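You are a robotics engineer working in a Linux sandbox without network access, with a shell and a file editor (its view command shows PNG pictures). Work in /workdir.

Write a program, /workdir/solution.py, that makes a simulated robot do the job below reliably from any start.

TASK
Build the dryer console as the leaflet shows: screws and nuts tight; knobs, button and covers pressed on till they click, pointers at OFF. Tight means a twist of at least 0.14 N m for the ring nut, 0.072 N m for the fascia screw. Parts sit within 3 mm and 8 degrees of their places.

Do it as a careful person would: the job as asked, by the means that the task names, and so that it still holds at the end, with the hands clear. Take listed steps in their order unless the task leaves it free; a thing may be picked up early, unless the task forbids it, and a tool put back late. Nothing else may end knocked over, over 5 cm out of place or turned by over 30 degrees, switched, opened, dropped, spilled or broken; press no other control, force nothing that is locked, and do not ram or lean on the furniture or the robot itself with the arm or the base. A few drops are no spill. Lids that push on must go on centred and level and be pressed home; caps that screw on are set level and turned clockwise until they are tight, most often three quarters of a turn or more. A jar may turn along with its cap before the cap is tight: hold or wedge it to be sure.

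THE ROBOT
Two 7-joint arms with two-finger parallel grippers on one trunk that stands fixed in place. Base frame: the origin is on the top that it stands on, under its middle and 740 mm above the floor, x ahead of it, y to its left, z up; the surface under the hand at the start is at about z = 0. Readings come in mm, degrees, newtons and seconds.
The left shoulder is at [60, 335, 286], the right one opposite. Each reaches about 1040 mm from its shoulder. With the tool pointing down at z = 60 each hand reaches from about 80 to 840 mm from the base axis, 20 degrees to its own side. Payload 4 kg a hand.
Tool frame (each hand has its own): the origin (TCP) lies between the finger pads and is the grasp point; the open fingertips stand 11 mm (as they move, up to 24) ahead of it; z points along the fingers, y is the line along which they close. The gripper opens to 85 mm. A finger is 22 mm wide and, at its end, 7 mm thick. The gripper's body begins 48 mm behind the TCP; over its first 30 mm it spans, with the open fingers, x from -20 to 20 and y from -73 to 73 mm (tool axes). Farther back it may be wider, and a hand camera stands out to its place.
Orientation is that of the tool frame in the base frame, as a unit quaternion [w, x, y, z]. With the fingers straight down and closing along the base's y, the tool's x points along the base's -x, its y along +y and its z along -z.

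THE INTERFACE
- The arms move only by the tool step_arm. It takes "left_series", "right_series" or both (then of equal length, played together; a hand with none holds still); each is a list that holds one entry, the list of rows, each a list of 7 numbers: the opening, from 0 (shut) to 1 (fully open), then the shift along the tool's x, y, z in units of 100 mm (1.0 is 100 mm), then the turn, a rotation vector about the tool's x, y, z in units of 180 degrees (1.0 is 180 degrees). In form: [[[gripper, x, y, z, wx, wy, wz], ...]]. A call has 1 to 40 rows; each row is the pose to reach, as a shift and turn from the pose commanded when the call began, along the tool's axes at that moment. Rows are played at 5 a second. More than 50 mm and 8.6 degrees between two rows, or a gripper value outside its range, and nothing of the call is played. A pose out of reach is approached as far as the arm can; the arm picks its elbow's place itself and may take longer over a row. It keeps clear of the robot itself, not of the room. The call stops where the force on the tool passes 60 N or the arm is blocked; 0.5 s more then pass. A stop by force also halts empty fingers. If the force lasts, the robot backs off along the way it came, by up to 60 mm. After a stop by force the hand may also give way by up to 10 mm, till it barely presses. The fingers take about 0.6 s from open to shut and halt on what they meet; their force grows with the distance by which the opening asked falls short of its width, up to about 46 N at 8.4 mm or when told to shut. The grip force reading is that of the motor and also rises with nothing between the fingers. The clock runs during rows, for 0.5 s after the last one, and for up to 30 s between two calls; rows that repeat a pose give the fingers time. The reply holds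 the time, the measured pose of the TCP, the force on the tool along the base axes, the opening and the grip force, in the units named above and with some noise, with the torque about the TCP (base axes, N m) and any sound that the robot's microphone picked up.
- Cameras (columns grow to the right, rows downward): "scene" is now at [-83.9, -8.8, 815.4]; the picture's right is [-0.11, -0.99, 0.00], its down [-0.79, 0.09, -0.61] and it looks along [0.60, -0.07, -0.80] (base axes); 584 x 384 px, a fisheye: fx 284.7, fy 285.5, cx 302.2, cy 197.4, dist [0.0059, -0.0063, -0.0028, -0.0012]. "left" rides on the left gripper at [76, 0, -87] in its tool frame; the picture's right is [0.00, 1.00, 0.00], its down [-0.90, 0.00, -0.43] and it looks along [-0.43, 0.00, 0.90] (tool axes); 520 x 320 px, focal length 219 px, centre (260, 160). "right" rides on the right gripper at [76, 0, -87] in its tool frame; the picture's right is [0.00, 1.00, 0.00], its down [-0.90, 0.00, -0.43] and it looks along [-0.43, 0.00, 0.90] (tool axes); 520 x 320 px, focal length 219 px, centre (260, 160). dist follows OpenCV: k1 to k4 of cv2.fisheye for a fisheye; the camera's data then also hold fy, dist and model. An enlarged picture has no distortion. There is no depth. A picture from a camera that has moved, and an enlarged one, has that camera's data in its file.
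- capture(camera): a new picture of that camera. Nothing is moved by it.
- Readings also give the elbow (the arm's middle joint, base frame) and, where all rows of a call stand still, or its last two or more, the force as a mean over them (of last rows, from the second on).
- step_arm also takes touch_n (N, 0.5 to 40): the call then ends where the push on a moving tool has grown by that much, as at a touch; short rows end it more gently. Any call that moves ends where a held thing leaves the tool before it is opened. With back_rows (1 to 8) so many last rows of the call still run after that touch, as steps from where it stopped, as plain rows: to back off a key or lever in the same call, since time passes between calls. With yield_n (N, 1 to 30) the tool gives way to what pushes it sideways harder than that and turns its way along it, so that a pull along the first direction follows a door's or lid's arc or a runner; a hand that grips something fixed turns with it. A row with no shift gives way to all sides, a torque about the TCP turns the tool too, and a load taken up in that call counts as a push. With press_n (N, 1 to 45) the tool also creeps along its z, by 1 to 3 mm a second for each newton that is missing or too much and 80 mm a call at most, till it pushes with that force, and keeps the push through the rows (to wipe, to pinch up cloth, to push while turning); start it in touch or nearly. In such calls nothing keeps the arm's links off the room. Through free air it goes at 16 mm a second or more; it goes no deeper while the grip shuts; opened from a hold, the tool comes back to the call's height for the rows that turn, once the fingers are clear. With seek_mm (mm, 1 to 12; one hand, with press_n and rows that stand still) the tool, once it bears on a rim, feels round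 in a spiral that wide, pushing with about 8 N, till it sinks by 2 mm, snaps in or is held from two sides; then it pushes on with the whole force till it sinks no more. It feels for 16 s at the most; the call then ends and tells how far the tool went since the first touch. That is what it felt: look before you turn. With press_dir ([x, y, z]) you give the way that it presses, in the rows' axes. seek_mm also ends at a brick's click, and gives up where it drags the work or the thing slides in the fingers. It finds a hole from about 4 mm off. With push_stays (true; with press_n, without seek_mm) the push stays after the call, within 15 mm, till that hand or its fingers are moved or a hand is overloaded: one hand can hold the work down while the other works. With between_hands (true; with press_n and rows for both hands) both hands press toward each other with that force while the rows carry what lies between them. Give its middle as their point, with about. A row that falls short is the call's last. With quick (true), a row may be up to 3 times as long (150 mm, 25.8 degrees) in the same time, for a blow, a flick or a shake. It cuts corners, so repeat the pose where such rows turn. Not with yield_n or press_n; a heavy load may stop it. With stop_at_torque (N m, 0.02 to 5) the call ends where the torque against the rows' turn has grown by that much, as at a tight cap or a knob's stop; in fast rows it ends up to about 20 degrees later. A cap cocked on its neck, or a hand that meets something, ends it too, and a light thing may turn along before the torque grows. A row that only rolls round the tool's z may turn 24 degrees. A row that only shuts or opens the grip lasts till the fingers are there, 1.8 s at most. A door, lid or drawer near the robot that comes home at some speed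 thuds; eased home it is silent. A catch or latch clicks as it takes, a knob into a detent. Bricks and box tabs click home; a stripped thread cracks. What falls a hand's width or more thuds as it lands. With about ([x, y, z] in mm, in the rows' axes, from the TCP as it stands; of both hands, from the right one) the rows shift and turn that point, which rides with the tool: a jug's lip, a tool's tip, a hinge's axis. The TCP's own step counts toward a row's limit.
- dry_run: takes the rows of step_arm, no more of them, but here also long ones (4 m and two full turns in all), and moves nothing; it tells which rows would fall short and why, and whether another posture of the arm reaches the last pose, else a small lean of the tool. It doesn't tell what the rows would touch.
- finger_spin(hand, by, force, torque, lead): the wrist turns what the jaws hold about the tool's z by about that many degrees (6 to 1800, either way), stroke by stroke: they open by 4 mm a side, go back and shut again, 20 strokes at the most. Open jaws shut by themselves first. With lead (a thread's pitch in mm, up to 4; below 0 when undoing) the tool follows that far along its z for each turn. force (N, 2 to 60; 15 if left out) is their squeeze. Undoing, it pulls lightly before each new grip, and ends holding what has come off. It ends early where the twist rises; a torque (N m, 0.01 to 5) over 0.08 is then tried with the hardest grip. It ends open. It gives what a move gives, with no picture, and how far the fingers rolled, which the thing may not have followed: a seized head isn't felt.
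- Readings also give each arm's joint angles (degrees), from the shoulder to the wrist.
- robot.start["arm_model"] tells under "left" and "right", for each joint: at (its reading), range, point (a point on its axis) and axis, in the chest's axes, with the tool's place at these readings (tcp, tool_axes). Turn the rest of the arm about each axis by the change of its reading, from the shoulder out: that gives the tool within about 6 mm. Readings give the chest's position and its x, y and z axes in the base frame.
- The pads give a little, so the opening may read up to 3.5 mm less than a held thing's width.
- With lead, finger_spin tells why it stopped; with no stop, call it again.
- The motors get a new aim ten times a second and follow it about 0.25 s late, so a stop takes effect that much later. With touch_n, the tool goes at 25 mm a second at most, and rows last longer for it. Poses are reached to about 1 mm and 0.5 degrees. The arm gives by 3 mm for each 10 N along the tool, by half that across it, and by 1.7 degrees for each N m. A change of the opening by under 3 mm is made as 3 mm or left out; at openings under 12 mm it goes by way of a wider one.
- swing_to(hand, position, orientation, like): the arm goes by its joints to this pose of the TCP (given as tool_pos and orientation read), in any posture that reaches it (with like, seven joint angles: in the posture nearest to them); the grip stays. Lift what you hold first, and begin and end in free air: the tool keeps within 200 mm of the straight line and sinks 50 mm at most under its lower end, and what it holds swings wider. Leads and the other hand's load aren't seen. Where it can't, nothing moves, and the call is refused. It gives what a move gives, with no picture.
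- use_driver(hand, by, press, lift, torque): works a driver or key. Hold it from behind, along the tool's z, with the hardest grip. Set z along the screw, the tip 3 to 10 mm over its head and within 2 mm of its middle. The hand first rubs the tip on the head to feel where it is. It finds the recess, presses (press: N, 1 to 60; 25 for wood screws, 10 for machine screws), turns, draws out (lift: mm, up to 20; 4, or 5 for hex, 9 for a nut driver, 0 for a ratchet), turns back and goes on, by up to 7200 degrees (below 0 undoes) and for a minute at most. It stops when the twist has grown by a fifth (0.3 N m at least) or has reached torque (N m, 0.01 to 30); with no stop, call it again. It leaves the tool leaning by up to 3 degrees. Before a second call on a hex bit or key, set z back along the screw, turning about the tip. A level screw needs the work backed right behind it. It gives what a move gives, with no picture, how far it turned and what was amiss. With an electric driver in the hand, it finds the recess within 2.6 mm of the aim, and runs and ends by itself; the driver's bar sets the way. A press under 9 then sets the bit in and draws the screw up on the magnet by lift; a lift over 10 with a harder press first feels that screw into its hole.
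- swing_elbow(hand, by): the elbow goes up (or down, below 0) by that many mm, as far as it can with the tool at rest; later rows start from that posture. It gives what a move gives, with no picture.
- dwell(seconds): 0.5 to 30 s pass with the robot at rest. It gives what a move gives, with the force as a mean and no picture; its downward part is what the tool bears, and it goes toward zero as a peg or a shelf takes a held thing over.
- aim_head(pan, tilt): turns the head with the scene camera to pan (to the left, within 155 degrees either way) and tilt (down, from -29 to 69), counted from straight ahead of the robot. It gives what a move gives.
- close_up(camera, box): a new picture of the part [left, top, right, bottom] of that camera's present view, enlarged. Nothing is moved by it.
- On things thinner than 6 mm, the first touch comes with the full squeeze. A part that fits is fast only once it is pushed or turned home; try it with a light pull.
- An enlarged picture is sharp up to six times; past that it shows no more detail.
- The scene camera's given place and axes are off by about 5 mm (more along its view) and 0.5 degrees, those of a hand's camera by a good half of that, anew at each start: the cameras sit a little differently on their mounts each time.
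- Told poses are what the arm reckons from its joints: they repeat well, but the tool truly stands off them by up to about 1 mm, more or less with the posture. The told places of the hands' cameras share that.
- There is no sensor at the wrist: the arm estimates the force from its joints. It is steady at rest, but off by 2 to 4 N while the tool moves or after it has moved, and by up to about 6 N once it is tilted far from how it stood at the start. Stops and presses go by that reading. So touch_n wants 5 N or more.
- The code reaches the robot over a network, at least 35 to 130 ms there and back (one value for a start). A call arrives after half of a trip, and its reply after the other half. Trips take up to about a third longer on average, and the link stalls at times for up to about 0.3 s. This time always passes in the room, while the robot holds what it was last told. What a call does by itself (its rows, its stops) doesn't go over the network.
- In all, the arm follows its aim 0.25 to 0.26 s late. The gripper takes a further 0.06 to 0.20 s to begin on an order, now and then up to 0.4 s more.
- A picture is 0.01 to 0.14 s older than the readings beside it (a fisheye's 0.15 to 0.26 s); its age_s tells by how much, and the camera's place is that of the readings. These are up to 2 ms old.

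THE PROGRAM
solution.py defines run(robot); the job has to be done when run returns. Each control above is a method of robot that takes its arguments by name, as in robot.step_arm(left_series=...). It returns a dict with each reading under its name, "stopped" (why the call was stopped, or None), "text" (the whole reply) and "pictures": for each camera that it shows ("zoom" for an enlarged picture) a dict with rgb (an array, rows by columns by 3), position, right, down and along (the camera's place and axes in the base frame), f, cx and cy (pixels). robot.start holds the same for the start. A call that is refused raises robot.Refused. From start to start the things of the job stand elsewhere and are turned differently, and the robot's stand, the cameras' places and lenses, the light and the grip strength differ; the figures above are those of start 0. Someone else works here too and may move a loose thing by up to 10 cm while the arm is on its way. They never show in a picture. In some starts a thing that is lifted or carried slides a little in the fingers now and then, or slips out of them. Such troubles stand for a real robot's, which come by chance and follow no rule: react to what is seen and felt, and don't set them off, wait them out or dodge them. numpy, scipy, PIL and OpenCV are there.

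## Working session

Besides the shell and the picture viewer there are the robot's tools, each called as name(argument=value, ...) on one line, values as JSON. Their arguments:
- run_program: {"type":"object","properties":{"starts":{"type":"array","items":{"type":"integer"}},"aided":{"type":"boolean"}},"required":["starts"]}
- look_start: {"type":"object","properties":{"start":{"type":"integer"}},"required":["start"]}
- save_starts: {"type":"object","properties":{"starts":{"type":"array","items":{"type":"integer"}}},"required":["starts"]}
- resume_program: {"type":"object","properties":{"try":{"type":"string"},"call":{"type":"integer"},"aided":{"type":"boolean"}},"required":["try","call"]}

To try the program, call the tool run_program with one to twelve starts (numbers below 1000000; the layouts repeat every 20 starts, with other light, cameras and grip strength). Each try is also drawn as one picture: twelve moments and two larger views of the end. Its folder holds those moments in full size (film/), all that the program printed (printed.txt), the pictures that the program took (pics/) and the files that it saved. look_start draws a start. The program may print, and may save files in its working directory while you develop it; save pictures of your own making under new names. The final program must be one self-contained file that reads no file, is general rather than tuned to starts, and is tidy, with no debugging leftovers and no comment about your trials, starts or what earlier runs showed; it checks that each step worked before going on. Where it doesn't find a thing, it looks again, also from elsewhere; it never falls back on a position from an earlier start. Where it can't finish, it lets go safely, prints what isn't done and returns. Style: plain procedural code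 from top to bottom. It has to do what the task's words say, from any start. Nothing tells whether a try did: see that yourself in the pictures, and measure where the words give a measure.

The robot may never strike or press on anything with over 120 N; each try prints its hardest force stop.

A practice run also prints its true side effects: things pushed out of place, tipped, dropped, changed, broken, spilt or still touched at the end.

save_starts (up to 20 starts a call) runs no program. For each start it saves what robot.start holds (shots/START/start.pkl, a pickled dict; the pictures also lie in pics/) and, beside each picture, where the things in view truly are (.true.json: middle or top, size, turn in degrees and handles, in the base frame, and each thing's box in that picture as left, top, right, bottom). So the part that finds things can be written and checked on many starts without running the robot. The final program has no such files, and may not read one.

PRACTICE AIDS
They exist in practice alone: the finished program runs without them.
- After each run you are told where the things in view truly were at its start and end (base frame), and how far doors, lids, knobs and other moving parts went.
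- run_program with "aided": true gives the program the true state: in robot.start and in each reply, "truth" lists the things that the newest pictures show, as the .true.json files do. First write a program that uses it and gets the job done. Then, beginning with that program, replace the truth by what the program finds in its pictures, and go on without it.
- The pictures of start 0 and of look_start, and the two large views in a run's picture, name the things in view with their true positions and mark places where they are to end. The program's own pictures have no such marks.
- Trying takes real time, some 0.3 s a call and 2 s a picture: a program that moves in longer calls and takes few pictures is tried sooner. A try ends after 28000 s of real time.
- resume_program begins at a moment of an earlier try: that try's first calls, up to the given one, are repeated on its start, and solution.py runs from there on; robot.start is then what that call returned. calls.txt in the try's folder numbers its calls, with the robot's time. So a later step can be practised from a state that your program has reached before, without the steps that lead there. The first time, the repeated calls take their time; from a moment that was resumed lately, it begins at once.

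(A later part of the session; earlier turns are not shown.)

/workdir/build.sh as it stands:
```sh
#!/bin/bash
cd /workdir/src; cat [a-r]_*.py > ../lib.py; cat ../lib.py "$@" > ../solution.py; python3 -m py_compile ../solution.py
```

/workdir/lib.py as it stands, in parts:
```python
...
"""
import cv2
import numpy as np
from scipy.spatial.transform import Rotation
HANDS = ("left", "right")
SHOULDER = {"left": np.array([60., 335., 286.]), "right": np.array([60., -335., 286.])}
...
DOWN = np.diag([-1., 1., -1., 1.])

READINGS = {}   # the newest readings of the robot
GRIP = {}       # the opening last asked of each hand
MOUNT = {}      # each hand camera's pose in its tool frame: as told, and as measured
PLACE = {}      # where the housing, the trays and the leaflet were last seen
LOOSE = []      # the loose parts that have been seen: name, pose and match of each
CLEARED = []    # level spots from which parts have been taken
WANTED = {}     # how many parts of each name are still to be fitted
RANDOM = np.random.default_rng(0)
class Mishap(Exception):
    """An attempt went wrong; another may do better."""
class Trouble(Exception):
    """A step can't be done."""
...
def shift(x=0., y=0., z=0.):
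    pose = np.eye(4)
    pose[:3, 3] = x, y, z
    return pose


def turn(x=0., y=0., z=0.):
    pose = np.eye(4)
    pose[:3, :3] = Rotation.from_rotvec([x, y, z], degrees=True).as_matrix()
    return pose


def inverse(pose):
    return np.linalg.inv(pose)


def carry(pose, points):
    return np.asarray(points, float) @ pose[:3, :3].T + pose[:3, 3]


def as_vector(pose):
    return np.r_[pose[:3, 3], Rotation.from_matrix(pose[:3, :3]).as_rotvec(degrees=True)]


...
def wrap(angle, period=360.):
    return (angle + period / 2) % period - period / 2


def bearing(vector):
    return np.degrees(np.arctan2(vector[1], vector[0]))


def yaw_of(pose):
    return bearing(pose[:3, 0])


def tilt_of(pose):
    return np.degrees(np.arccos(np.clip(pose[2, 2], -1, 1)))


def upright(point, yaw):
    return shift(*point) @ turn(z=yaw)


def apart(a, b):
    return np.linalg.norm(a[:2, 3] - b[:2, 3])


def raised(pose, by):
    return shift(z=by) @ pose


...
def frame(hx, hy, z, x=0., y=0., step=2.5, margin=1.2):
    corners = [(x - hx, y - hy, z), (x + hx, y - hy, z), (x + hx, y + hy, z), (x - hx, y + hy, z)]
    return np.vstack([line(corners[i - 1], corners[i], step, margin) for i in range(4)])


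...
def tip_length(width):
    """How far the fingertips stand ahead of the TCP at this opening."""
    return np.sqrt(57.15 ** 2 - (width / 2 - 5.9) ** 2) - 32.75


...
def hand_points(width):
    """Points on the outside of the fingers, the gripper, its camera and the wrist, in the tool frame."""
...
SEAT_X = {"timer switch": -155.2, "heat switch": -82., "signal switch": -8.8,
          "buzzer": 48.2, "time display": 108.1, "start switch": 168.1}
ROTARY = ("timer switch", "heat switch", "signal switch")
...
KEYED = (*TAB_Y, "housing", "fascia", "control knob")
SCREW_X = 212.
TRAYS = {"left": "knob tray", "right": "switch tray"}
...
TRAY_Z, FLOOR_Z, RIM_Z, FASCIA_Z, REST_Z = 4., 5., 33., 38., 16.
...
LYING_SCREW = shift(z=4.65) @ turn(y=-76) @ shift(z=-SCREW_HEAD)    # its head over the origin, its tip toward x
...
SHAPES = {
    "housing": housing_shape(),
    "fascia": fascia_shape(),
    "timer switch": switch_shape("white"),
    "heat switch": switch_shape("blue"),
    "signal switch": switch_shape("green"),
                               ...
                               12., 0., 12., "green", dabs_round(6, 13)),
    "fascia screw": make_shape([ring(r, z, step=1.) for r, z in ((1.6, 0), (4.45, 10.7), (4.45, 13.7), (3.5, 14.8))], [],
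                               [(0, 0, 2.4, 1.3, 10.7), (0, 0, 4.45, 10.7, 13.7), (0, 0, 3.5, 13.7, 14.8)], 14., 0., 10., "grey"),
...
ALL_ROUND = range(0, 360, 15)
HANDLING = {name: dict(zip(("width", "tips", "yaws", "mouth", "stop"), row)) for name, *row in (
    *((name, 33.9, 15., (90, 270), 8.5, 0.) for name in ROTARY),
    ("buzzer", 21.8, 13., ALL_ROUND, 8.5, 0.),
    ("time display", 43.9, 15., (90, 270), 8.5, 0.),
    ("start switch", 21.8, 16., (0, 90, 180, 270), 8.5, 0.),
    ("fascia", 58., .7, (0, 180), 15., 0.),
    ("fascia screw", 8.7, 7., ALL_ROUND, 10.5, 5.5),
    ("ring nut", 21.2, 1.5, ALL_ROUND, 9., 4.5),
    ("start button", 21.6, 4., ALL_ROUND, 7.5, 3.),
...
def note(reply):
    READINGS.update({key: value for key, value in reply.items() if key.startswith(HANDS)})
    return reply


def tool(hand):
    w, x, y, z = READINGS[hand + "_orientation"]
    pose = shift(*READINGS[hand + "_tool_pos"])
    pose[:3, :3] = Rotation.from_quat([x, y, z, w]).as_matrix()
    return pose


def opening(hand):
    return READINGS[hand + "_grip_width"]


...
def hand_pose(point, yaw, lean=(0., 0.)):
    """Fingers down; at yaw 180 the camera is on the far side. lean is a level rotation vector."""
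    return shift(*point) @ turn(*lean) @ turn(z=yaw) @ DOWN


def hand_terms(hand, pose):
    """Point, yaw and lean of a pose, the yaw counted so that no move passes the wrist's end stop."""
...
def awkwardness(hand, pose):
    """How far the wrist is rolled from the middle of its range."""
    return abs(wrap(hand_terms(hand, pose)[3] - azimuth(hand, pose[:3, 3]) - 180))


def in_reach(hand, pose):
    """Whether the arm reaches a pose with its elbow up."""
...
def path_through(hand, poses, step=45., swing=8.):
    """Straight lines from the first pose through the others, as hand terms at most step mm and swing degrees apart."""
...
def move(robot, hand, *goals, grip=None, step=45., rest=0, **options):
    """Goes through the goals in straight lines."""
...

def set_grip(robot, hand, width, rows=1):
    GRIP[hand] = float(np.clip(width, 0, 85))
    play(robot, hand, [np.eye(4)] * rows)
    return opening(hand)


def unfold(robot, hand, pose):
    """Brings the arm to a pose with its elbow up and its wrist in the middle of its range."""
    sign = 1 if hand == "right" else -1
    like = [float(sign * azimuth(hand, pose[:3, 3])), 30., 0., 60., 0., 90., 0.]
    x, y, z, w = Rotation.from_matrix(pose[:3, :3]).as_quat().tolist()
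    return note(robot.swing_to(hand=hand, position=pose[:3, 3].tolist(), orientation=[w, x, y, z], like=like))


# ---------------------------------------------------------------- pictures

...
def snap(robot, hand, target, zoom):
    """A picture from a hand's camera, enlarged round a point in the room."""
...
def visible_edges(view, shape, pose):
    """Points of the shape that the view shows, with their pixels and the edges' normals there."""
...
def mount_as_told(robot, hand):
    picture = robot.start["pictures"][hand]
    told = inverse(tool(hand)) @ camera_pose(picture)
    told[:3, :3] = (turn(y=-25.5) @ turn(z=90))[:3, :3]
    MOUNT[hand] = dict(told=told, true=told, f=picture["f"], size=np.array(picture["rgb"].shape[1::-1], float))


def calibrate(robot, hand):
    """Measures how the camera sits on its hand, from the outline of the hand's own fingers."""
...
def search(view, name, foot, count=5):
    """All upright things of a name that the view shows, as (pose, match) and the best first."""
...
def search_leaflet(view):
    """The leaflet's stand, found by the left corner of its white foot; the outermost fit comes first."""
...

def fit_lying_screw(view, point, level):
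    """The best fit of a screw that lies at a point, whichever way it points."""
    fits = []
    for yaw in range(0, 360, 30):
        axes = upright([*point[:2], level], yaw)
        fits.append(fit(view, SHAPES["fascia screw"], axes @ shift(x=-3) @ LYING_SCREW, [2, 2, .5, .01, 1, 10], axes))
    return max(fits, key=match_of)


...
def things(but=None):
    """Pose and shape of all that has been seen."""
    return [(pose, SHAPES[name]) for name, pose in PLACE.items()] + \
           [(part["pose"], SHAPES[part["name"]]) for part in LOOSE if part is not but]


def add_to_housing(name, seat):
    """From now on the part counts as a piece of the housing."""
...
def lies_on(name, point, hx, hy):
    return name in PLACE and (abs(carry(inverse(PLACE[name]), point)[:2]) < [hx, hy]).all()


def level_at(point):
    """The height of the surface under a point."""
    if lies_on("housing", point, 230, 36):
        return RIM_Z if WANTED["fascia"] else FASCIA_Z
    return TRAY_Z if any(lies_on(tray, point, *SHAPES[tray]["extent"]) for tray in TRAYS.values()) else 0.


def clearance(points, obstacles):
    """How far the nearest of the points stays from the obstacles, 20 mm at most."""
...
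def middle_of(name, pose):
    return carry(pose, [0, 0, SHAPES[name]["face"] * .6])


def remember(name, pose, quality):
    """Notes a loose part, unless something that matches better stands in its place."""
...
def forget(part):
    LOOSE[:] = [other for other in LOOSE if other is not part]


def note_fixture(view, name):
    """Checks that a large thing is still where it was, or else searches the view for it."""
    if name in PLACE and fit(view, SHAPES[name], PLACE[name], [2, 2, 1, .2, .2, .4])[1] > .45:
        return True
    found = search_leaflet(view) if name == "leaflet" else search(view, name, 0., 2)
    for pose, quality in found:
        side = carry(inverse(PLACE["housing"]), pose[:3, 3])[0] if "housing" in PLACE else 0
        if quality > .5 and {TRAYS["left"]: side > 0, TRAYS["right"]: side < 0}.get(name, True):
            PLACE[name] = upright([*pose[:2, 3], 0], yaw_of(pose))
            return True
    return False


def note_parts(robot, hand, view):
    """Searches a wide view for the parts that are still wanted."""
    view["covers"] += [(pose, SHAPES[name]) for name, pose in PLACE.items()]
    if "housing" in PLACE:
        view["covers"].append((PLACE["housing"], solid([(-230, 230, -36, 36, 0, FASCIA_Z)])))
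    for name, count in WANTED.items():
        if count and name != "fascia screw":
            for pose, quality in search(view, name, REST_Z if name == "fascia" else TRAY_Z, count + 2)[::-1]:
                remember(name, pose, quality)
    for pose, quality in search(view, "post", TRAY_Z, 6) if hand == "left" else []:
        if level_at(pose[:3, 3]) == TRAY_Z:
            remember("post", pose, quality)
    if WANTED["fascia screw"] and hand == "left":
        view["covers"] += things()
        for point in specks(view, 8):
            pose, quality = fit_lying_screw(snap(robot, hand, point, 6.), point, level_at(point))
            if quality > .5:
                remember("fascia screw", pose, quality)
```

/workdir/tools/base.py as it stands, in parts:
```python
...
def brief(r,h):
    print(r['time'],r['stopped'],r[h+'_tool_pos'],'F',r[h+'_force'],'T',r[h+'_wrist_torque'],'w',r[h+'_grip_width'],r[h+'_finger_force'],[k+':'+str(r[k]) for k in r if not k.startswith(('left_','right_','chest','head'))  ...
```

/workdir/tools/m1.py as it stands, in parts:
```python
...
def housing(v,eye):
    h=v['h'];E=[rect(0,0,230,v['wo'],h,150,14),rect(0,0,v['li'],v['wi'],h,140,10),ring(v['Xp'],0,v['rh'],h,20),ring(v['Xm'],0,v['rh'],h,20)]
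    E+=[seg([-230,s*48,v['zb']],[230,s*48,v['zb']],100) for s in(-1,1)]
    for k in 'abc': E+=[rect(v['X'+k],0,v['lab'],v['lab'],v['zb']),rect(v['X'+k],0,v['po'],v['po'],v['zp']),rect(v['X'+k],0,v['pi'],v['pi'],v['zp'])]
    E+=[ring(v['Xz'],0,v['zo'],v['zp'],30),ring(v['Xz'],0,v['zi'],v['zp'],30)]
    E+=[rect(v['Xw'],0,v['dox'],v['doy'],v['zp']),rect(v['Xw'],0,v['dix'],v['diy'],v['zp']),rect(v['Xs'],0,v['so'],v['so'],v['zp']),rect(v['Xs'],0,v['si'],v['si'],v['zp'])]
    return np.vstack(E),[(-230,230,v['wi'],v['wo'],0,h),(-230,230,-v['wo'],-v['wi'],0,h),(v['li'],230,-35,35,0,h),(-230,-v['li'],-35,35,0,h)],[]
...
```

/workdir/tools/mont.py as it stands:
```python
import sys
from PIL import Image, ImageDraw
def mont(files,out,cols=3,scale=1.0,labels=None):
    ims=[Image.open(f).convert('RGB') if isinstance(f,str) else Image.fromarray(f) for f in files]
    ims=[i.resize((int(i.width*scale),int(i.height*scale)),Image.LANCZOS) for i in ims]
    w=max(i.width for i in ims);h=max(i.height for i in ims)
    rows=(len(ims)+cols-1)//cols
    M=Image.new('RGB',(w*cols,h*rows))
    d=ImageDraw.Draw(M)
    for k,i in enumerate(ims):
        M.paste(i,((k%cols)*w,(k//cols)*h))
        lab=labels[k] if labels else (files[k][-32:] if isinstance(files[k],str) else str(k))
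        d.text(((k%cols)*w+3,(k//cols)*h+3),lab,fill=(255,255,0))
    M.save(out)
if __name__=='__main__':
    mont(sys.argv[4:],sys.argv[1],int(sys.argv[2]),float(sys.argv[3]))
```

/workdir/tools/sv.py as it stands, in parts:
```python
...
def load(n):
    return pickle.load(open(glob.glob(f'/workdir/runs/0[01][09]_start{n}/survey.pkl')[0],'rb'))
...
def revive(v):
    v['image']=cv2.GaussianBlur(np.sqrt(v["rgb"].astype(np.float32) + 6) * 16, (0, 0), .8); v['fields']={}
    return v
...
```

```bash
cd /workdir && python3 - <<'E'
p='src/a_geom.py'; s=open(p).read()
s=s.replace("import cv2\n","from itertools import product\n\nimport cv2\n")
s=s.replace("CLEARED = []    # level spots from which parts have been taken\n","LOST = []       # places where a part went missing and that haven't been searched since\n")
s=s.replace('''def upright(point, yaw):''','''def angle_between(a, b):
    return np.linalg.norm(as_vector(inverse(a) @ b)[3:])


def upright(point, yaw):''')
open(p,'w').write(s)

p='src/b_shapes.py'; s=open(p).read()
s=s.replace('''    ("ring nut", 21.2, 1.5, ALL_ROUND, 9., 4.5),''','''    ("ring nut", 21.2, 1., ALL_ROUND, 9., 4.5),''')
open(p,'w').write(s)

p='src/f_world.py'; s=open(p).read()
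s=s.replace('''           [(part["pose"], SHAPES[part["name"]]) for part in LOOSE if part is not but]''','''           [(part["pose"], SHAPES[part["name"]]) for part in LOOSE if part is not but and part["match"] > .55]''')
a=s.index('def note_fixture'); b=s.index('def note_parts')
s=s[:a]+'''def set_fixture(name, pose):
    """Notes where a large thing stands; what lies on the housing goes along with it."""
    for part in LOOSE if name == "housing" else []:
        if lies_on(name, part["pose"][:3, 3], 230, 36):
            part["pose"] = pose @ inverse(PLACE[name]) @ part["pose"]
    PLACE[name] = pose


def levelled(pose, z):
    return upright([*pose[:2, 3], z], yaw_of(pose))


def note_fixture(view, name):
    """Checks that a large thing is still where it was, or else searches the view for it."""
    if name in PLACE and fit(view, SHAPES[name], PLACE[name], [2, 2, 1, .2, .2, .4])[1] > .45:
        return
    for pose, quality in search_leaflet(view) if name == "leaflet" else search(view, name, 0., 2):
        side = carry(inverse(PLACE["housing"]), pose[:3, 3])[0] if "housing" in PLACE else 0
        if quality > .5 and {TRAYS["left"]: side > 0, TRAYS["right"]: side < 0}.get(name, True):
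            return set_fixture(name, levelled(pose, 0.))


'''+s[b:]
s=s.replace('''            for pose, quality in search(view, name, REST_Z if name == "fascia" else TRAY_Z, count + 2)[::-1]:
''','''            for pose, quality in search(view, name, REST_Z if name == "fascia" else TRAY_Z, count + 2)[::-1]:
                if name != "fascia" and tilt_of(pose) < 2.5:
                    pose = levelled(pose, level_at(pose[:3, 3]))
''')
open(p,'w').write(s)
E
cat > src/g_travel.py <<'E'


# ---------------------------------------------------------------- getting about and looking round

LEVELS = (115., 200., 310.)     # heights of the TCP for going from place to place
VIEWPOINTS = (("right", 520, -330), ("right", 590, -540), ("left", 340, 100), ("left", 560, 130), ("left", 380, -20),
              ("right", 600, -150), ("left", 620, 270), ("right", 420, -580), ("left", 380, 240), ("right", 560, -680))


def holding(hand):
    return GRIP[hand] == 0 and opening(hand) > 3


def route(hand, goal, level):
    """Poses that lead up to a level, across and down to the goal; a hand that lies far over stands up in between."""
    ends = []
    for pose in (tool(hand), goal):
        terms = hand_terms(hand, pose)
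        point = [*terms[:2], max(terms[2], level)]
        ends.append([hand_pose(point, terms[3], terms[4:])] + [hand_pose(point, terms[3])] * int(tilt_of(pose @ DOWN) > 35))
    return ends[0] + ends[1][::-1] + [goal]


def room_beside_leaflet(hand, poses, width):
    if "leaflet" not in PLACE:
        return 20.
    points = [carry(hand_pose(t[:3], t[3], t[4:]), hand_points(width)) for t in path_through(hand, poses, 20.)]
    return clearance(np.vstack(points), [(PLACE["leaflet"], SHAPES["leaflet"])])


def arrived(hand, goal):
    return np.linalg.norm(tool(hand)[:3, 3] - goal[:3, 3]) < 5 and angle_between(tool(hand), goal) < 3


def travel(robot, hand, goal, grip=None):
    """Goes to a pose in free air, over the work and clear of the leaflet and the other hand."""
    other, side = ("right", -1) if hand == "left" else ("left", 1)
    if side * (tool(other)[1, 3] - goal[1, 3]) < 300:
        travel(robot, other, hand_pose((470, side * max(400, side * goal[1, 3] + 400), 240), 180))
    poses, width = [goal], GRIP[hand] if grip is None else grip
    if apart(tool(hand), goal) > 12 or angle_between(tool(hand), goal) > 30:
        routes = (route(hand, goal, level) for level in LEVELS)
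        poses = max(routes, key=lambda way: min(room_beside_leaflet(hand, [tool(hand), *way], width), 12))
    move(robot, hand, *poses, grip=grip)
    if not arrived(hand, goal):
        move(robot, hand, goal)
    if not arrived(hand, goal):
        raise Mishap(f"the {hand} hand didn't get there")


def survey(robot, hand, x, y):
    """Looks round from high up and notes all that is seen."""
    travel(robot, hand, hand_pose((x, y, 310 if x < 540 else 250), 180, (0, -10)), None if holding(hand) else 85)
    view = panorama(robot, hand)
    for name in ["housing", TRAYS[hand]] + ["leaflet"] * (hand == "left" and x < 400):
        note_fixture(view, name)
    if not holding(hand):
        note_parts(robot, hand, view)


def viewpoint_for(point):
    """A hand and a place within its reach from which a point is well seen."""
    hand = "left" if point[1] > -60 else "right"
    way = np.array([max(point[0] - 40, 340), point[1]]) - SHOULDER[hand][:2]
    return hand, *(SHOULDER[hand][:2] + way * min(1, 620 / np.linalg.norm(way)))


def find(robot, name):
    """The part of that name to go on with: one that is on the console already, or else the one seen best."""
    viewpoints = [viewpoint_for(point) for point in LOST] + list(VIEWPOINTS)
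    LOST.clear()
    for viewpoint in viewpoints + [None]:
        parts = [part for part in LOOSE if part["name"] == name and (part["match"] > .55 or viewpoint is None)]
        if parts:
            return max(parts, key=lambda part: part["match"] + (level_at(part["pose"][:3, 3]) > TRAY_Z))
        if viewpoint:
            survey(robot, *viewpoint)
    raise Trouble(f"no {name} is to be seen")


def look(robot, hand, point, field):
    """An enlarged picture that shows at least so many mm round a point."""
    distance = np.linalg.norm(carry(inverse(tool(hand) @ MOUNT[hand]["true"]), point))
    return snap(robot, hand, point, float(np.clip(.6 * distance / field, 1.2, 6)))


def see_housing(view, point):
    """Measures the housing where it is near a point. Returns whether it was seen."""
    prior = levelled(PLACE["housing"], 0.)
    for sigma in ([1.5, 1.5, .7, .2, .1, .3], [5, 5, .7, .2, .1, 1.5]):
        pose, quality = fit(view, SHAPES["housing"], prior, sigma, upright(point, yaw_of(prior)))
        if quality > .45:
            PLACE["housing"] = pose
            return True
    return False


def see_part(robot, hand, part, fitter=fit_part):
    """Takes a close look at a part, and at the console if it is on that, and notes how they stand."""
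    name, shape = part["name"], SHAPES[part["name"]]
    middle = middle_of(name, part["pose"])
    on_console = lies_on("housing", middle, 230, 36)
    view = look(robot, hand, middle, min(shape["size"] + 18 + 12 * on_console, 110))
    covers = view["covers"]
    if on_console:
        before, view["covers"] = PLACE["housing"], covers + [(part["pose"], shape)]
        if see_housing(view, middle):
            part["pose"] = PLACE["housing"] @ inverse(before) @ part["pose"]
    view["covers"] = covers + things(but=part)
    axes = upright(part["pose"][:3, 3], yaw_of(part["pose"]))
    spin = np.degrees(.8 / shape["size"]) if shape["period"] or tilt_of(part["pose"]) > 45 else .01
    results = [fitter(view, name, part["pose"], [1.5, 1.5, .3, .3, .3, spin], axes)]
    if results[0][1] < .65:
        pose, quality = fitter(view, name, part["pose"], [4, 4, 3, 3, 3, 3 * spin], axes)
        results.append((pose, quality - .05))
    part["pose"], quality = max(results, key=match_of)
    part["match"] = max(quality, .6)
    if quality < .45:
        lose(part, middle)
        raise Mishap("it isn't where it was")


def lose(part, point):
    forget(part)
    LOST.append(point)


def see_held(view, name, held):
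    """The pose of a held part in the tool frame; it may have slid or swung between the pads."""
    axes = view["tool"] @ shift(z=tip_length(HANDLING[name]["width"]) - 5)
    for sigma in ([1.5, .15, .7, .3, 2, .3], [4, .15, 4, .3, 8, .3]):
        pose, quality = fit(view, SHAPES[name], view["tool"] @ held, sigma, axes)
        if quality > .5:
            return inverse(view["tool"]) @ pose
    return held
E
cat > src/h_handle.py <<'E'


# ---------------------------------------------------------------- choosing a grip

LEANS = (0, 12, -12, 24, -24)
SQUEEZES = [(aside, gap, room) for room in (3, 1) for gap in (6, 3) for aside in (0, 3, -3, 7, -7)]
STAGE_X = (75, 140, 108, 25)    # places on the fascia where one hand can leave a part for the other


def lying(part):
    return tilt_of(part["pose"]) > 45


def grips(part, aside, lean):
    """The poses that a part can have in the tool frame."""
    how = HANDLING[part["name"]]
    base, tips, yaws = np.eye(4), how["tips"] + 7 * abs(np.sin(np.radians(lean))), how["yaws"]
    if lying(part):
        base, tips, yaws, aside = inverse(LYING_SCREW), 1., (0, 180), 7.5 - abs(aside) / 2.5 if aside >= 0 else 5 + aside
    grasp = DOWN @ shift(x=aside) @ turn(y=lean) @ shift(z=-tip_length(how["width"]))
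    return [inverse(base @ shift(z=tips) @ turn(z=yaw) @ grasp) for yaw in yaws]


def squared(name, target, held):
    """The target, turned as far as the part allows so that the fingers close along the console."""
    if name in KEYED or tilt_of(target) > 45 or tilt_of(inverse(held) @ DOWN) > 45:
        return target
    return target @ turn(z=90 - yaw_of(inverse(held) @ DOWN))


def targets_for(part, seat):
    """Where on the housing a part can go next, the best first. A screw that lies is stood up in a free hole."""
    stages = [shift(x, 0, FASCIA_Z) for x in STAGE_X if not WANTED["fascia"]]
    if not lying(part):
        return [[seat]] + [[stage] for stage in stages]
    holes = [shift(x, 0, seat[2, 3]) @ turn(z=bearing([x, 0]) + yaw)
             for x in (SCREW_X, seat[0, 3]) for yaw in range(-60, 61, 15)]
    return [holes] + [[stage @ LYING_SCREW] for stage in stages]


def room_at(pose, widths, floor, obstacles):
    """The hand's clearance at a pose; the floor that its fingertips work on doesn't count."""
    points = carry(pose, np.vstack([hand_points(width) for width in widths]))
    near = np.linalg.norm(points[:, :2] - pose[:2, 3], axis=1) < 70
    points[near, 2] = np.maximum(points[near, 2], floor + 5)
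    return clearance(points, obstacles)


def rate(part, way, least_room):
    """The cost of a way to take a part and set it down, or None if it can't be done so."""
    hand, how = way["hand"], HANDLING[part["name"]]
    pick = part["pose"] @ inverse(way["held"])
    place = raised(PLACE["housing"] @ way["target"] @ inverse(way["held"]), how["stop"] * (way["target"][2, 3] < FASCIA_Z))
    if not all(in_reach(hand, pose) and awkwardness(hand, pose) < 160 for pose in (pick, place)):
        return None
    stands_up = lying(part) and tilt_of(way["target"]) < 45
    if stands_up and not (tilt_of(place @ DOWN) < 80 and way["held"][0, 3] < -15.5):
        return None
    rooms = [room_at(pick, [way["width"]], level_at(part["pose"][:3, 3]), things(but=part)),
             room_at(place, [how["width"] + 8], way["target"][2, 3] if not stands_up else FASCIA_Z, things(but=part)) + 2 * (not stands_up)]
    if min(rooms) < least_room:
        return None
    stretch = np.linalg.norm(place[:2, 3] - SHOULDER[hand][:2]) + np.linalg.norm(pick[:2, 3] - SHOULDER[hand][:2])
    return awkwardness(hand, pick) + awkwardness(hand, place) / 2 + stretch / 4 - 15 * np.minimum(rooms, 9).sum()


def plan(part, seat, whim):
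    """The best way to take a part toward its seat: hand, held, width and target. whim varies it from try to try."""
    name = part["name"]
    for lean, (aside, gap, least_room), targets in product(LEANS, SQUEEZES, targets_for(part, seat)):
        ways = [dict(hand=hand, held=held, width=HANDLING[name]["width"] + 2 * gap, target=squared(name, target, held))
                for hand, held, target in product(HANDS, grips(part, aside, lean), targets)
                if apart(PLACE["housing"] @ target, part["pose"]) > 15 or targets[0] is seat]
        costs = [rate(part, way, least_room) for way in ways]
        noise = np.random.default_rng(whim).normal(0, 60 * (whim > 0), len(ways))
        if any(cost is not None for cost in costs):
            return ways[np.nanargmin(np.array(costs, float) + noise)]
    lose(part, part["pose"][:3, 3])
    raise Mishap("no grip on it is free")


# ---------------------------------------------------------------- taking and setting down

def approach(robot, part, seat, whim):
    """Brings a hand over a part and looks at it from there. Returns the way to take it."""
    way = plan(part, seat, whim)
    for _ in range(3):
        travel(robot, way["hand"], raised(part["pose"] @ inverse(way["held"]), 45), way["width"])
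        see_part(robot, way["hand"], part)
        if tilt_of(part["pose"]) < 2.5:
            part["pose"] = levelled(part["pose"], part["pose"][2, 3])
        way = plan(part, seat, whim)
        hover = raised(part["pose"] @ inverse(way["held"]), 45)
        if apart(tool(way["hand"]), hover) < 12 and angle_between(tool(way["hand"]), hover) < 30:
            return way
    raise Mishap("its pose isn't clear")


def feel_down(robot, hand, goal, beyond=0.):
    """Goes gently down to a pose or somewhat beyond. Returns how far above that pose the hand ends."""
    move(robot, hand, raised(goal, -beyond), touch_n=7)
    return tool(hand)[2, 3] - goal[2, 3]


def take(robot, part, way):
    """Grips a part. Returns its pose in the tool frame."""
    hand, how = way["hand"], HANDLING[part["name"]]
    grasp = part["pose"] @ inverse(way["held"])
    on_floor = lying(part) or part["name"] == "ring nut"
    move(robot, hand, raised(grasp, min(SHAPES[part["name"]]["face"] - how["tips"] + 6, 20)), grip=way["width"])
    if feel_down(robot, hand, grasp, 3.5 * on_floor) > 3:
        raise Mishap("the fingers came down on something")
    if on_floor:
        move(robot, hand, raised(tool(hand), 1.))
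    if not -4.5 < set_grip(robot, hand, 0) - how["width"] < 2:
        set_grip(robot, hand, way["width"])
        raise Mishap("the fingers didn't close on it")
    held = way["held"].copy()
    held[[0, 2], 3] = (inverse(tool(hand)) @ part["pose"])[[0, 2], 3]
    return held


def line_up(robot, hand, name, held, target, heights):
    """Brings a held part down over its target, looking at both on the way. Returns its pose in the tool frame."""
    for attempt in range(3):
        travel(robot, hand, raised(PLACE["housing"] @ target @ inverse(held), heights[0]))
        for height in heights:
            if height < heights[0] and feel_down(robot, hand, raised(PLACE["housing"] @ target @ inverse(held), height)) > 2.5:
                break
            point = carry(PLACE["housing"] @ target, [0, 0, height + 5])
            view = look(robot, hand, point, min(SHAPES[name]["size"] + 30, 110))
            held = see_held(view, name, held)
            view["covers"].append((view["tool"] @ held, SHAPES[name]))
            if not see_housing(view, point) and (name != "fascia" or height == heights[-1]):
                break
        else:
            return held
        survey(robot, hand, *viewpoint_for(point)[1:] if attempt else (tool(hand)[0, 3] - 40, tool(hand)[1, 3]))
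    raise Mishap("it can't be lined up")


def lower(robot, hand, goal, clear):
    """Lowers a part to its goal; where it catches, it is tried a little to each side."""
    tries = [(0, 0, 0)] + [(r * np.cos(a), r * np.sin(a), r * np.sin(2.4 * a))
                           for r in (1.2, 2.2) for a in np.radians([0, 180, 90, 270, 45, 225, 135, 315])]
    for x, y, yaw in tries:
        aim = shift(x, y) @ shift(*goal[:3, 3]) @ turn(z=yaw) @ shift(*-goal[:3, 3]) @ goal
        move(robot, hand, raised(aim, clear))
        gap = feel_down(robot, hand, aim, 3.)
        if gap < 2.2:
            return
        clear = gap + 2.5
        move(robot, hand, raised(tool(hand), 2.5))
    raise Mishap("it doesn't go into its place")


def release(robot, hand, name):
    set_grip(robot, hand, opening(hand) + 8, 2)
    move(robot, hand, raised(tool(hand), 45))


def bring(robot, part, seat, whim):
    """Takes a part and sets it on its seat, or on a place from which it can go there next."""
    name, way = part["name"], approach(robot, part, seat, whim)
    hand, target, origin = way["hand"], way["target"], part["pose"]
    mouth, stop = (HANDLING[name]["mouth"], HANDLING[name]["stop"]) if target[2, 3] == seat[2, 3] and target[0, 3] not in STAGE_X else (2., 0.)
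    held = take(robot, part, way)
    try:
        held = line_up(robot, hand, name, held, target, (mouth + 24, mouth + 4))
        lower(robot, hand, raised(PLACE["housing"] @ target @ inverse(held), stop), mouth - stop + 2.5)
    except Mishap:
        lose(part, tool(hand)[:3, 3])
        if holding(hand):
            travel(robot, hand, raised(origin @ inverse(held), 40))
            feel_down(robot, hand, origin @ inverse(held), 6.)
            release(robot, hand, name)
            LOST[-1] = origin[:3, 3]
        raise
    release(robot, hand, name)
    part["pose"] = raised(PLACE["housing"] @ target, stop)
    see_part(robot, hand, part, lambda view, name, *rest: fit(view, SHAPES[name], *rest))


def is_on(part, seat):
    """Whether a part stands on its seat, as far down as it goes by itself."""
    name, offset = part["name"], inverse(PLACE["housing"] @ seat) @ part["pose"]
    true_turn = abs(wrap(yaw_of(offset), 360 if name in KEYED else SHAPES[name]["period"] or 1)) < 7
    return np.linalg.norm(offset[:2, 3]) < 2.5 and offset[2, 3] < HANDLING[name]["stop"] + 3 and tilt_of(offset) < 7 and true_turn


# ---------------------------------------------------------------- making parts fast

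def hand_over(robot, part, height, width):
    """Brings the nearest hand that reaches a part over it. Returns that hand."""
    point = carry(part["pose"], [0, 0, height + tip_length(width)])
    hands = [hand for hand in HANDS if in_reach(hand, hand_pose(point, 180))]
    if not hands:
        raise Trouble(f"the {part['name']} is out of reach")
    hand = min(hands, key=lambda hand: apart(tool(hand), part["pose"]))
    travel(robot, hand, hand_pose(point, yaw_of(PLACE["housing"]) + 90), width)
    return hand


def tighten(robot, part, seat):
    """Turns a screw or nut with the fingertips until the twist says that it is tight and it is seen to be down."""
    name, width = part["name"], HANDLING[part["name"]]["width"]
    torque, pitch = {"fascia screw": (.1, .8), "ring nut": (.2, 1.)}[name]
    tight = False
    for _ in range(8):
        hand = hand_over(robot, part, 45, width + 12)
        see_part(robot, hand, part)
        if not is_on(part, seat):
            raise Mishap("it has left its seat")
        if tight:
            return
        grasp = hand_pose([*part["pose"][:2, 3], FASCIA_Z + tip_length(width)], yaw_of(PLACE["housing"]) + 90)
        move(robot, hand, raised(grasp, 14))
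        if feel_down(robot, hand, grasp, 4.) > 3:
            raise Mishap("the fingers came down on something")
        move(robot, hand, raised(tool(hand), 1.))
        for _ in range(5):
            reply = note(robot.finger_spin(hand=hand, by=1800, force=15, torque=torque, lead=pitch))
            GRIP[hand] = opening(hand)
            if reply["stopped"]:
                break
        tight = "twist" in (reply["stopped"] or "")
        part["pose"] = PLACE["housing"] @ seat
    raise Mishap("it doesn't get tight")


def press(robot, part, seat):
    """Pushes a part on with the shut fingertips until it clicks."""
    top = {"control knob": 26., "start button": 13., "end cover": 22.}[part["name"]]
    hand = hand_over(robot, part, top + 25, 0)
    home = hand_pose(carry(PLACE["housing"] @ seat, [0, 0, top + tip_length(0)]), yaw_of(PLACE["housing"]) + 90)
    move(robot, hand, raised(home, 10))
    touch = feel_down(robot, hand, home, 3.)
    clicked = False
    for depth in np.arange(2, 24, 2):
        reply = move(robot, hand, raised(home, touch - depth), rest=1)
        clicked = "snap" in str(reply.get("heard"))
        if clicked or reply["stopped"] or READINGS[hand + "_force"][2] > 48:
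            break
    move(robot, hand, raised(home, 8), step=4.)
    down = clicked or feel_down(robot, hand, home, 3.) < 1.2
    move(robot, hand, raised(home, 35), grip=50)
    part["pose"] = PLACE["housing"] @ seat
    see_part(robot, hand, part)
    if not (down and is_on(part, seat)):
        raise Mishap("it hasn't clicked on")
E
cat > src/i_job.py <<'E'


# ---------------------------------------------------------------- the job

# The leaflet's steps: each part with its seat on the housing.
STEPS = [(name, shift(x, 0, FLOOR_Z)) for name, x in SEAT_X.items()] + [("fascia", shift(z=RIM_Z))] \
    + [("fascia screw", shift(x, 0, 27.5)) for x in (-SCREW_X, SCREW_X)] \
    + [("ring nut", shift(SEAT_X[name], 0, FASCIA_Z)) for name in ROTARY] \
    + [("start button", shift(SEAT_X["start switch"], 0, 40.5))] \
    + [("control knob", shift(SEAT_X[name], 0, 40.)) for name in ROTARY] \
    + [("end cover", shift(x, 0, 26.)) for x in (-SCREW_X, SCREW_X)]
FASTENING = {"fascia screw": tighten, "ring nut": tighten, "start button": press, "control knob": press, "end cover": press}


def prepare(robot):
    """Readies both arms and their cameras, and finds the housing, the trays and the leaflet."""
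    note(robot.start)
    for name, _ in STEPS:
        WANTED[name] = WANTED.get(name, 0) + 1
    for hand, point in (("left", (500, 330, 280)), ("right", (520, -330, 310))):
        GRIP[hand] = 85.
        mount_as_told(robot, hand)
        unfold(robot, hand, hand_pose(point, 180, (0, -10)))
        calibrate(robot, hand)
    for count, viewpoint in enumerate(VIEWPOINTS, 1):
        survey(robot, *viewpoint)
        if count >= 4 and "housing" in PLACE and "leaflet" in PLACE:
            return
    raise Trouble("the housing or the leaflet's stand isn't to be seen")


def back_off(robot):
    """Takes both hands up from the work."""
    for hand in HANDS:
        if tool(hand)[2, 3] < LEVELS[0]:
            move(robot, hand, raised(tool(hand), LEVELS[0] - tool(hand)[2, 3]))


def install(robot, name, seat):
    """Fits one part, and goes at it again where an attempt goes wrong."""
    mishaps = 0
    for _ in range(12):
        try:
            part = find(robot, name)
            if not is_on(part, seat):
                bring(robot, part, seat, mishaps)
            if is_on(part, seat):
                if name in FASTENING:
                    FASTENING[name](robot, part, seat)
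                forget(part)
                return add_to_housing(name, seat)
        except Mishap as mishap:
            print(f"{name}: {mishap}; trying again")
            mishaps += 1
            back_off(robot)
    raise Trouble(f"the {name} can't be fitted")


def run(robot):
    done = 0
    try:
        prepare(robot)
        for name, seat in STEPS:
            install(robot, name, seat)
            done += 1
        print("The console is built.")
    except (Trouble, Mishap, robot.Refused) as trouble:
        print(f"Stopped: {trouble}. Not done: {', '.join(name for name, _ in STEPS[done:])}.")
    back_off(robot)
E
cat > src/z_dev.py <<'E'


# ================================================================ development only
import pickle as _pickle, time as _time, sys as _sys, traceback as _tb
np.set_printoptions(precision=2, suppress=True, linewidth=170)
_LOG = open("log.txt", "a")
_R = [None]
def say(*a):
    print(*a, file=_LOG, flush=True)
class Logged:
    def __init__(self, robot):
        self._r, self.start, self.Refused, self.n, self.t0, self.t = robot, robot.start, robot.Refused, 0, _time.time(), 0
        _R[0] = self
    def __getattr__(self, name):
        def call(**k):
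            self.n += 1
            try:
                r = getattr(self._r, name)(**k)
            except self.Refused as e:
                say(self.n, name, "REFUSED", e); raise
            h = k.get("hand") or k.get("camera") or ("left" if "left_series" in k else "right")
            opt = {a: b for a, b in k.items() if not a.endswith("_series") and a not in ("hand", "position", "orientation", "like", "camera")}
            f = _sys._getframe(1); who = []
            while f and len(who) < 2:
                if f.f_code.co_name not in ("play", "move", "call", "set_grip", "<lambda>", "snap", "look", "_w"): who.append(f.f_code.co_name)
                f = f.f_back
            if h + "_tool_pos" in r:
                self.t = r['time']
                extra = [f"{a}:{b}" for a, b in r.items() if not a.startswith(("left_", "right_", "chest", "head pan")) and "joints allow" not in a and a not in ("text", "time", "stopped", "truth", "pictures") and not a.startswith("stopped")]
                say(self.n, f"t={r['time']} rt={_time.time() - self.t0:.0f}", "<".join(who), name, h[0], len(k[h + "_series"][0]) if h + "_series" in k else "", opt or "", r[h + "_tool_pos"], "F", r[h + "_force"], "w", r[h + "_grip_width"], r[h + "_finger_force"], "j", [round(j) for j in r[h + "_joint angles"]], ("STOP " + r["stopped"][:150]) if r["stopped"] else "", *extra)
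            return r
        return call
def keep(name, thing):
    def strip(t):
        if isinstance(t, dict): return {k: strip(v) for k, v in t.items() if k not in ("image", "fields", "drawn")}
        if isinstance(t, (list, tuple)): return type(t)(strip(v) for v in t)
        return t
    _pickle.dump(strip(thing), open(name + ".pkl", "wb"))
_NAMES = {id(s): n for n, s in SHAPES.items()}
_fit0, _count = fit, [0]
def fit(view, shape, prior, sigma, axes=None):
    pose, q = _fit0(view, shape, prior, sigma, axes)
    who = _sys._getframe(1).f_code.co_name
    if view["rgb"].shape[1] < 600 and who != "fit_lying_screw":
        _tag(view)
        name = _NAMES.get(id(shape), "?")
        a = prior if axes is None else axes
        say("   fit", view["tag"], name, f"q={q:.2f}", as_vector(pose).round(1), "d", as_vector(inverse(a) @ pose @ inverse(prior) @ a).round(1), "W" * (max(sigma[:3]) > 3))
        colour = (0, 255, 255) if max(sigma[:3]) > 3 else (255, 0, 0)
        for p in visible_edges(view, shape, pose)[1]:
            cv2.circle(view["drawn"], tuple(int(x) for x in ((p - .5) * 16).round()), 8, colour, -1, cv2.LINE_AA, 4)
        cv2.imwrite(view["tag"] + ".jpg", view["drawn"][..., ::-1])
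        view["fits"].append((name, prior, sigma, axes, pose, q, list(view["covers"]), shape if name == "housing" else None))
        keep(view["tag"], view)
    return pose, q
def _tag(view):
    if "tag" not in view:
        _count[0] += 1; view["tag"] = f"v{_count[0]:03d}"; view["drawn"] = view["rgb"].copy(); view["fits"] = []
        cv2.putText(view["drawn"], str(_count[0]), (4, 22), 0, .8, (255, 255, 0), 2)
_fls0 = fit_lying_screw
def fit_lying_screw(view, point, level):
    pose, q = _fls0(view, point, level); _tag(view)
    say("   speck", view["tag"], point.round(0), f"q={q:.2f}", as_vector(pose).round(1))
    for p in visible_edges(view, SHAPES["fascia screw"], pose)[1]:
        cv2.circle(view["drawn"], tuple(int(x) for x in ((p - .5) * 16).round()), 8, (255, 0, 0), -1, cv2.LINE_AA, 4)
    cv2.imwrite(view["tag"] + ".jpg", view["drawn"][..., ::-1]); view["point"] = point; keep(view["tag"], view)
    return pose, q
_pan0, _pans = panorama, [0]
def panorama(robot, hand):
    v = _pan0(robot, hand); _pans[0] += 1
    keep(f"p{_pans[0]:02d}", v); cv2.imwrite(f"p{_pans[0]:02d}.jpg", v["rgb"][..., ::-1]); return v
_survey0 = survey
def survey(robot, hand, x, y):
    _survey0(robot, hand, x, y)
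    say(f"   SURVEY p{_pans[0]:02d}", {k[:7]: as_vector(p)[[0, 1, 5]].round(0).tolist() for k, p in PLACE.items()}, [(p["name"][:9], *p["pose"][:2, 3].round().astype(int).tolist(), round(p["match"], 2)) for p in LOOSE])
_plan0 = plan
def plan(part, seat, whim):
    t = _time.process_time(); w = _plan0(part, seat, whim)
    say("   plan", w["hand"], "w", w["width"], "hand", hand_terms(w["hand"], part["pose"] @ inverse(w["held"])).round(0), "target", as_vector(w["target"]).round(0), f"{_time.process_time() - t:.1f}s"); return w
_back0 = back_off
def back_off(robot):
    e = _sys.exc_info()[1]
    if e: say("!! MISHAP", e)
    _back0(robot)
_install0 = install
def _state():
    return dict(MOUNT=MOUNT, PLACE=PLACE, LOOSE=LOOSE, WANTED=WANTED, GRIP=GRIP, LOST=LOST, READINGS=READINGS, call=_R[0].n)
def install(robot, name, seat):
    k = [i for i, s in enumerate(STEPS) if s[1] is seat][0]
    keep(f"s{k:02d}", _state())
    say(f"== step {k} {name} call {_R[0].n} t={_R[0].t}")
    _install0(robot, name, seat)
def resume(robot, path, k, last=99):
    import glob
    robot = Logged(robot)
    s = _pickle.load(open(glob.glob(f"/workdir/runs/{path}*/s{k:02d}.pkl")[0], "rb"))
    MOUNT.update(s["MOUNT"]); PLACE.update(s["PLACE"]); LOOSE[:] = s["LOOSE"]; GRIP.update(s["GRIP"]); READINGS.update(s["READINGS"]); robot.n = s["call"]
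    WANTED.update(s["WANTED"])
    for name, seat in STEPS[:k]:
        add_to_housing(name, seat)
    WANTED.update(s["WANTED"])
    try:
        for name, seat in STEPS[k:last]: install(robot, name, seat)
    except Exception: say(_tb.format_exc()); print(_tb.format_exc()[-300:])
    back_off(robot)
_run0 = run
def run(robot):
    try: _run0(Logged(robot))
    except Exception: say(_tb.format_exc()); raise
E
mkdir -p old/tests; mv src/t_*.py old/tests/; ./build.sh z_dev.py; python3 -m pyflakes lib.py 2>&1 | head
```

```text
python3.13: No module named pyflakes
```

```bash
cd /workdir && cat > /tmp/t8.py <<'E'
import sys,time; sys.path.insert(0,'/workdir/tools')
from sv import *
import os
np.set_printoptions(precision=1,suppress=True,linewidth=170)
P=pickle.load(open('/workdir/view/pans.pkl','rb'))
n=int(sys.argv[1])
for name,_ in STEPS: WANTED[name]=WANTED.get(name,0)+1
f=f'/workdir/view/world{n}.pkl'
if not os.path.exists(f):
    WANTED['fascia screw']=0
    for k in ('right_pan','right_pan2','left_pan2','left_pan'):
        v=revive(P[n][k]); hand=k.split('_')[0]; v['covers']=[(p,s|dict(rest=np.eye(4))) for p,s in v['covers']]
        for name in ('housing',TRAYS[hand])+(('leaflet',) if k=='left_pan2' else ()): note_fixture(v,name)
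        note_parts(None,hand,v)
    pickle.dump((PLACE,LOOSE),open(f,'wb')); WANTED['fascia screw']=2
a,b=pickle.load(open(f,'rb')); PLACE.update(a); LOOSE[:]=b
for yaw,p in ((-21,(299.5,198.4,0)),(150,(392,150,4))): remember('fascia screw',upright(p,yaw)@LYING_SCREW,.7)
for name,seat in STEPS:
    parts=[p for p in LOOSE if p['name']==name and p['match']>.55]
    if not parts: print(name,'MISSING'); add_to_housing(name,seat); continue
    part=max(parts,key=lambda p:p['match'])
    for i in range(4):
        t=time.time()
        try: w=plan(part,seat,0)
        except Mishap as e: print(name,e,time.time()-t); break
        print(name,w['hand'],w['width'],hand_terms(w['hand'],part['pose']@inverse(w['held'])).round(),'->',as_vector(w['target']).round(),hand_terms(w['hand'],PLACE['housing']@w['target']@inverse(w['held'])).round(),f'{time.time()-t:.1f}s')
        part['pose']=raised(PLACE['housing']@w['target'],HANDLING[name]['stop']*(w['target'][2,3]==seat[2,3] and w['target'][0,3] not in STAGE_X))
        if is_on(part,seat): break
    forget(part); add_to_housing(name,seat)
E
python3 /tmp/t8.py 0
```

```text
timer switch right 45.9 [ 635. -506.   42.  186.    0.    0.] -> [-155.    0.    5.    0.    0.    0.] [ 531. -286.   43.  189.    0.    0.] 0.0s
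heat switch right 45.9 [ 564. -514.   42.  186.    0.    0.] -> [-82.   0.   5.   0.   0.   0.] [ 520. -213.   43.  189.    0.    0.] 0.0s
signal switch right 45.9 [ 707. -498.   42.  186.    0.    0.] -> [-9.  0.  5.  0.  0.  0.] [ 508. -141.   43.  189.    0.    0.] 0.0s
buzzer right 33.8 [ 699. -415.   41.  180.    0.    0.] -> [48.  0.  5.  0.  0.  0.] [499. -85.  42. 189.   0.   0.] 0.1s
time display right 55.9 [ 626. -421.   41.  186.    0.    0.] -> [108.   0.   5.   0.   0.   0.] [490. -26.  42. 189.   0.   0.] 0.0s
start switch right 33.8 [ 555. -429.   44.  186.    0.    0.] -> [168.   0.   5.   0.   0.   0.] [480.  34.  45. 189.   0.   0.] 0.0s
fascia right 70.0 [ 672. -125.   37.  273.   -0.   -1.] -> [ 0.  0. 33.  0.  0.  0.] [ 507. -132.   53.  279.    0.    0.] 0.0s
fascia screw right 20.7 [292. 201.  25. 339.  -0.  -0.] -> [-212.    0.   28.    0.    0.  180.] [ 543. -360.   52.  279.   75.   12.] 0.1s
fascia screw left 14.7 [394. 149.  29. 150.   0.   0.] -> [ 87.   0.  40.   0. -76.   0.] [495. -60.  63.  99.   0.   0.] 2.5s
fascia screw left 20.7 [496. -66.  63.  99.   0.   0.] -> [212.   0.  28.   0.   0.  15.] [466.  94.  52. 114. -69. -31.] 0.1s
ring nut left 33.2 [627. 233.  29. 180.   0.   0.] -> [75.  0. 38.  0.  0.  0.] [495. -58.  63. 189.   0.   0.] 0.1s
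ring nut right 33.2 [495. -58.  63. 219.   0.   0.] -> [-155.    0.   38.    0.    0.  -30.] [ 531. -286.   63.  189.    0.    0.] 0.1s
ring nut right 33.2 [496. 222.  29. 225.   0.   0.] -> [-82.   0.  38.   0.   0. -45.] [ 520. -213.   63.  189.    0.    0.] 0.3s
ring nut left 33.2 [561. 227.  29. 150.   0.   0.] -> [-9.  0. 38.  0.  0. 30.] [ 508. -141.   63.  189.    0.    0.] 0.1s
start button left 33.6 [413. 201.  32. 165.   0.   0.] -> [168.   0.  40.   0.   0.  15.] [480.  34.  69. 189.   0.   0.] 0.3s
control knob right 43.9 [566. 171.  40. 259.   0.   0.] -> [-155.    0.   40.    0.    0.    0.] [ 531. -286.   76.  264.    0.    0.] 0.1s
control knob left 43.9 [626. 180.  40. 153.   0.   0.] -> [-82.   0.  40.   0.   0.   0.] [ 513. -211.   76.  159.    0.    0.] 2.0s
control knob left 43.9 [500. 165.  40. 113.   0.   0.] -> [-9.  0. 40.  0.  0.  0.] [ 508. -141.   76.  114.    0.    0.] 0.2s
end cover right 48.0 [ 466. -437.   39.  186.    0.    0.] -> [-212.    0.   26.    0.    0.    0.] [ 540. -342.   61.  189.    0.    0.] 0.0s
end cover right 48.0 [ 475. -522.   40.  186.    3.   -0.] -> [75.  0. 38.  0.  0.  0.] [495. -58.  73. 189.   0.   0.] 0.0s
end cover right 48.0 [495. -58.  73. 189.   0.   0.] -> [108.   0.  38.   0.   0.   0.] [490. -26.  73. 189.   0.   0.] 0.1s
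end cover right 48.0 [490. -26.  73. 189.   0.   0.] -> [75.  0. 38.  0.  0.  0.] [495. -58.  73. 189.   0.   0.] 0.0s
end cover right 48.0 [495. -58.  73. 189.   0.   0.] -> [108.   0.  38.   0.   0.   0.] [490. -26.  73. 189.   0.   0.] 0.1s
```

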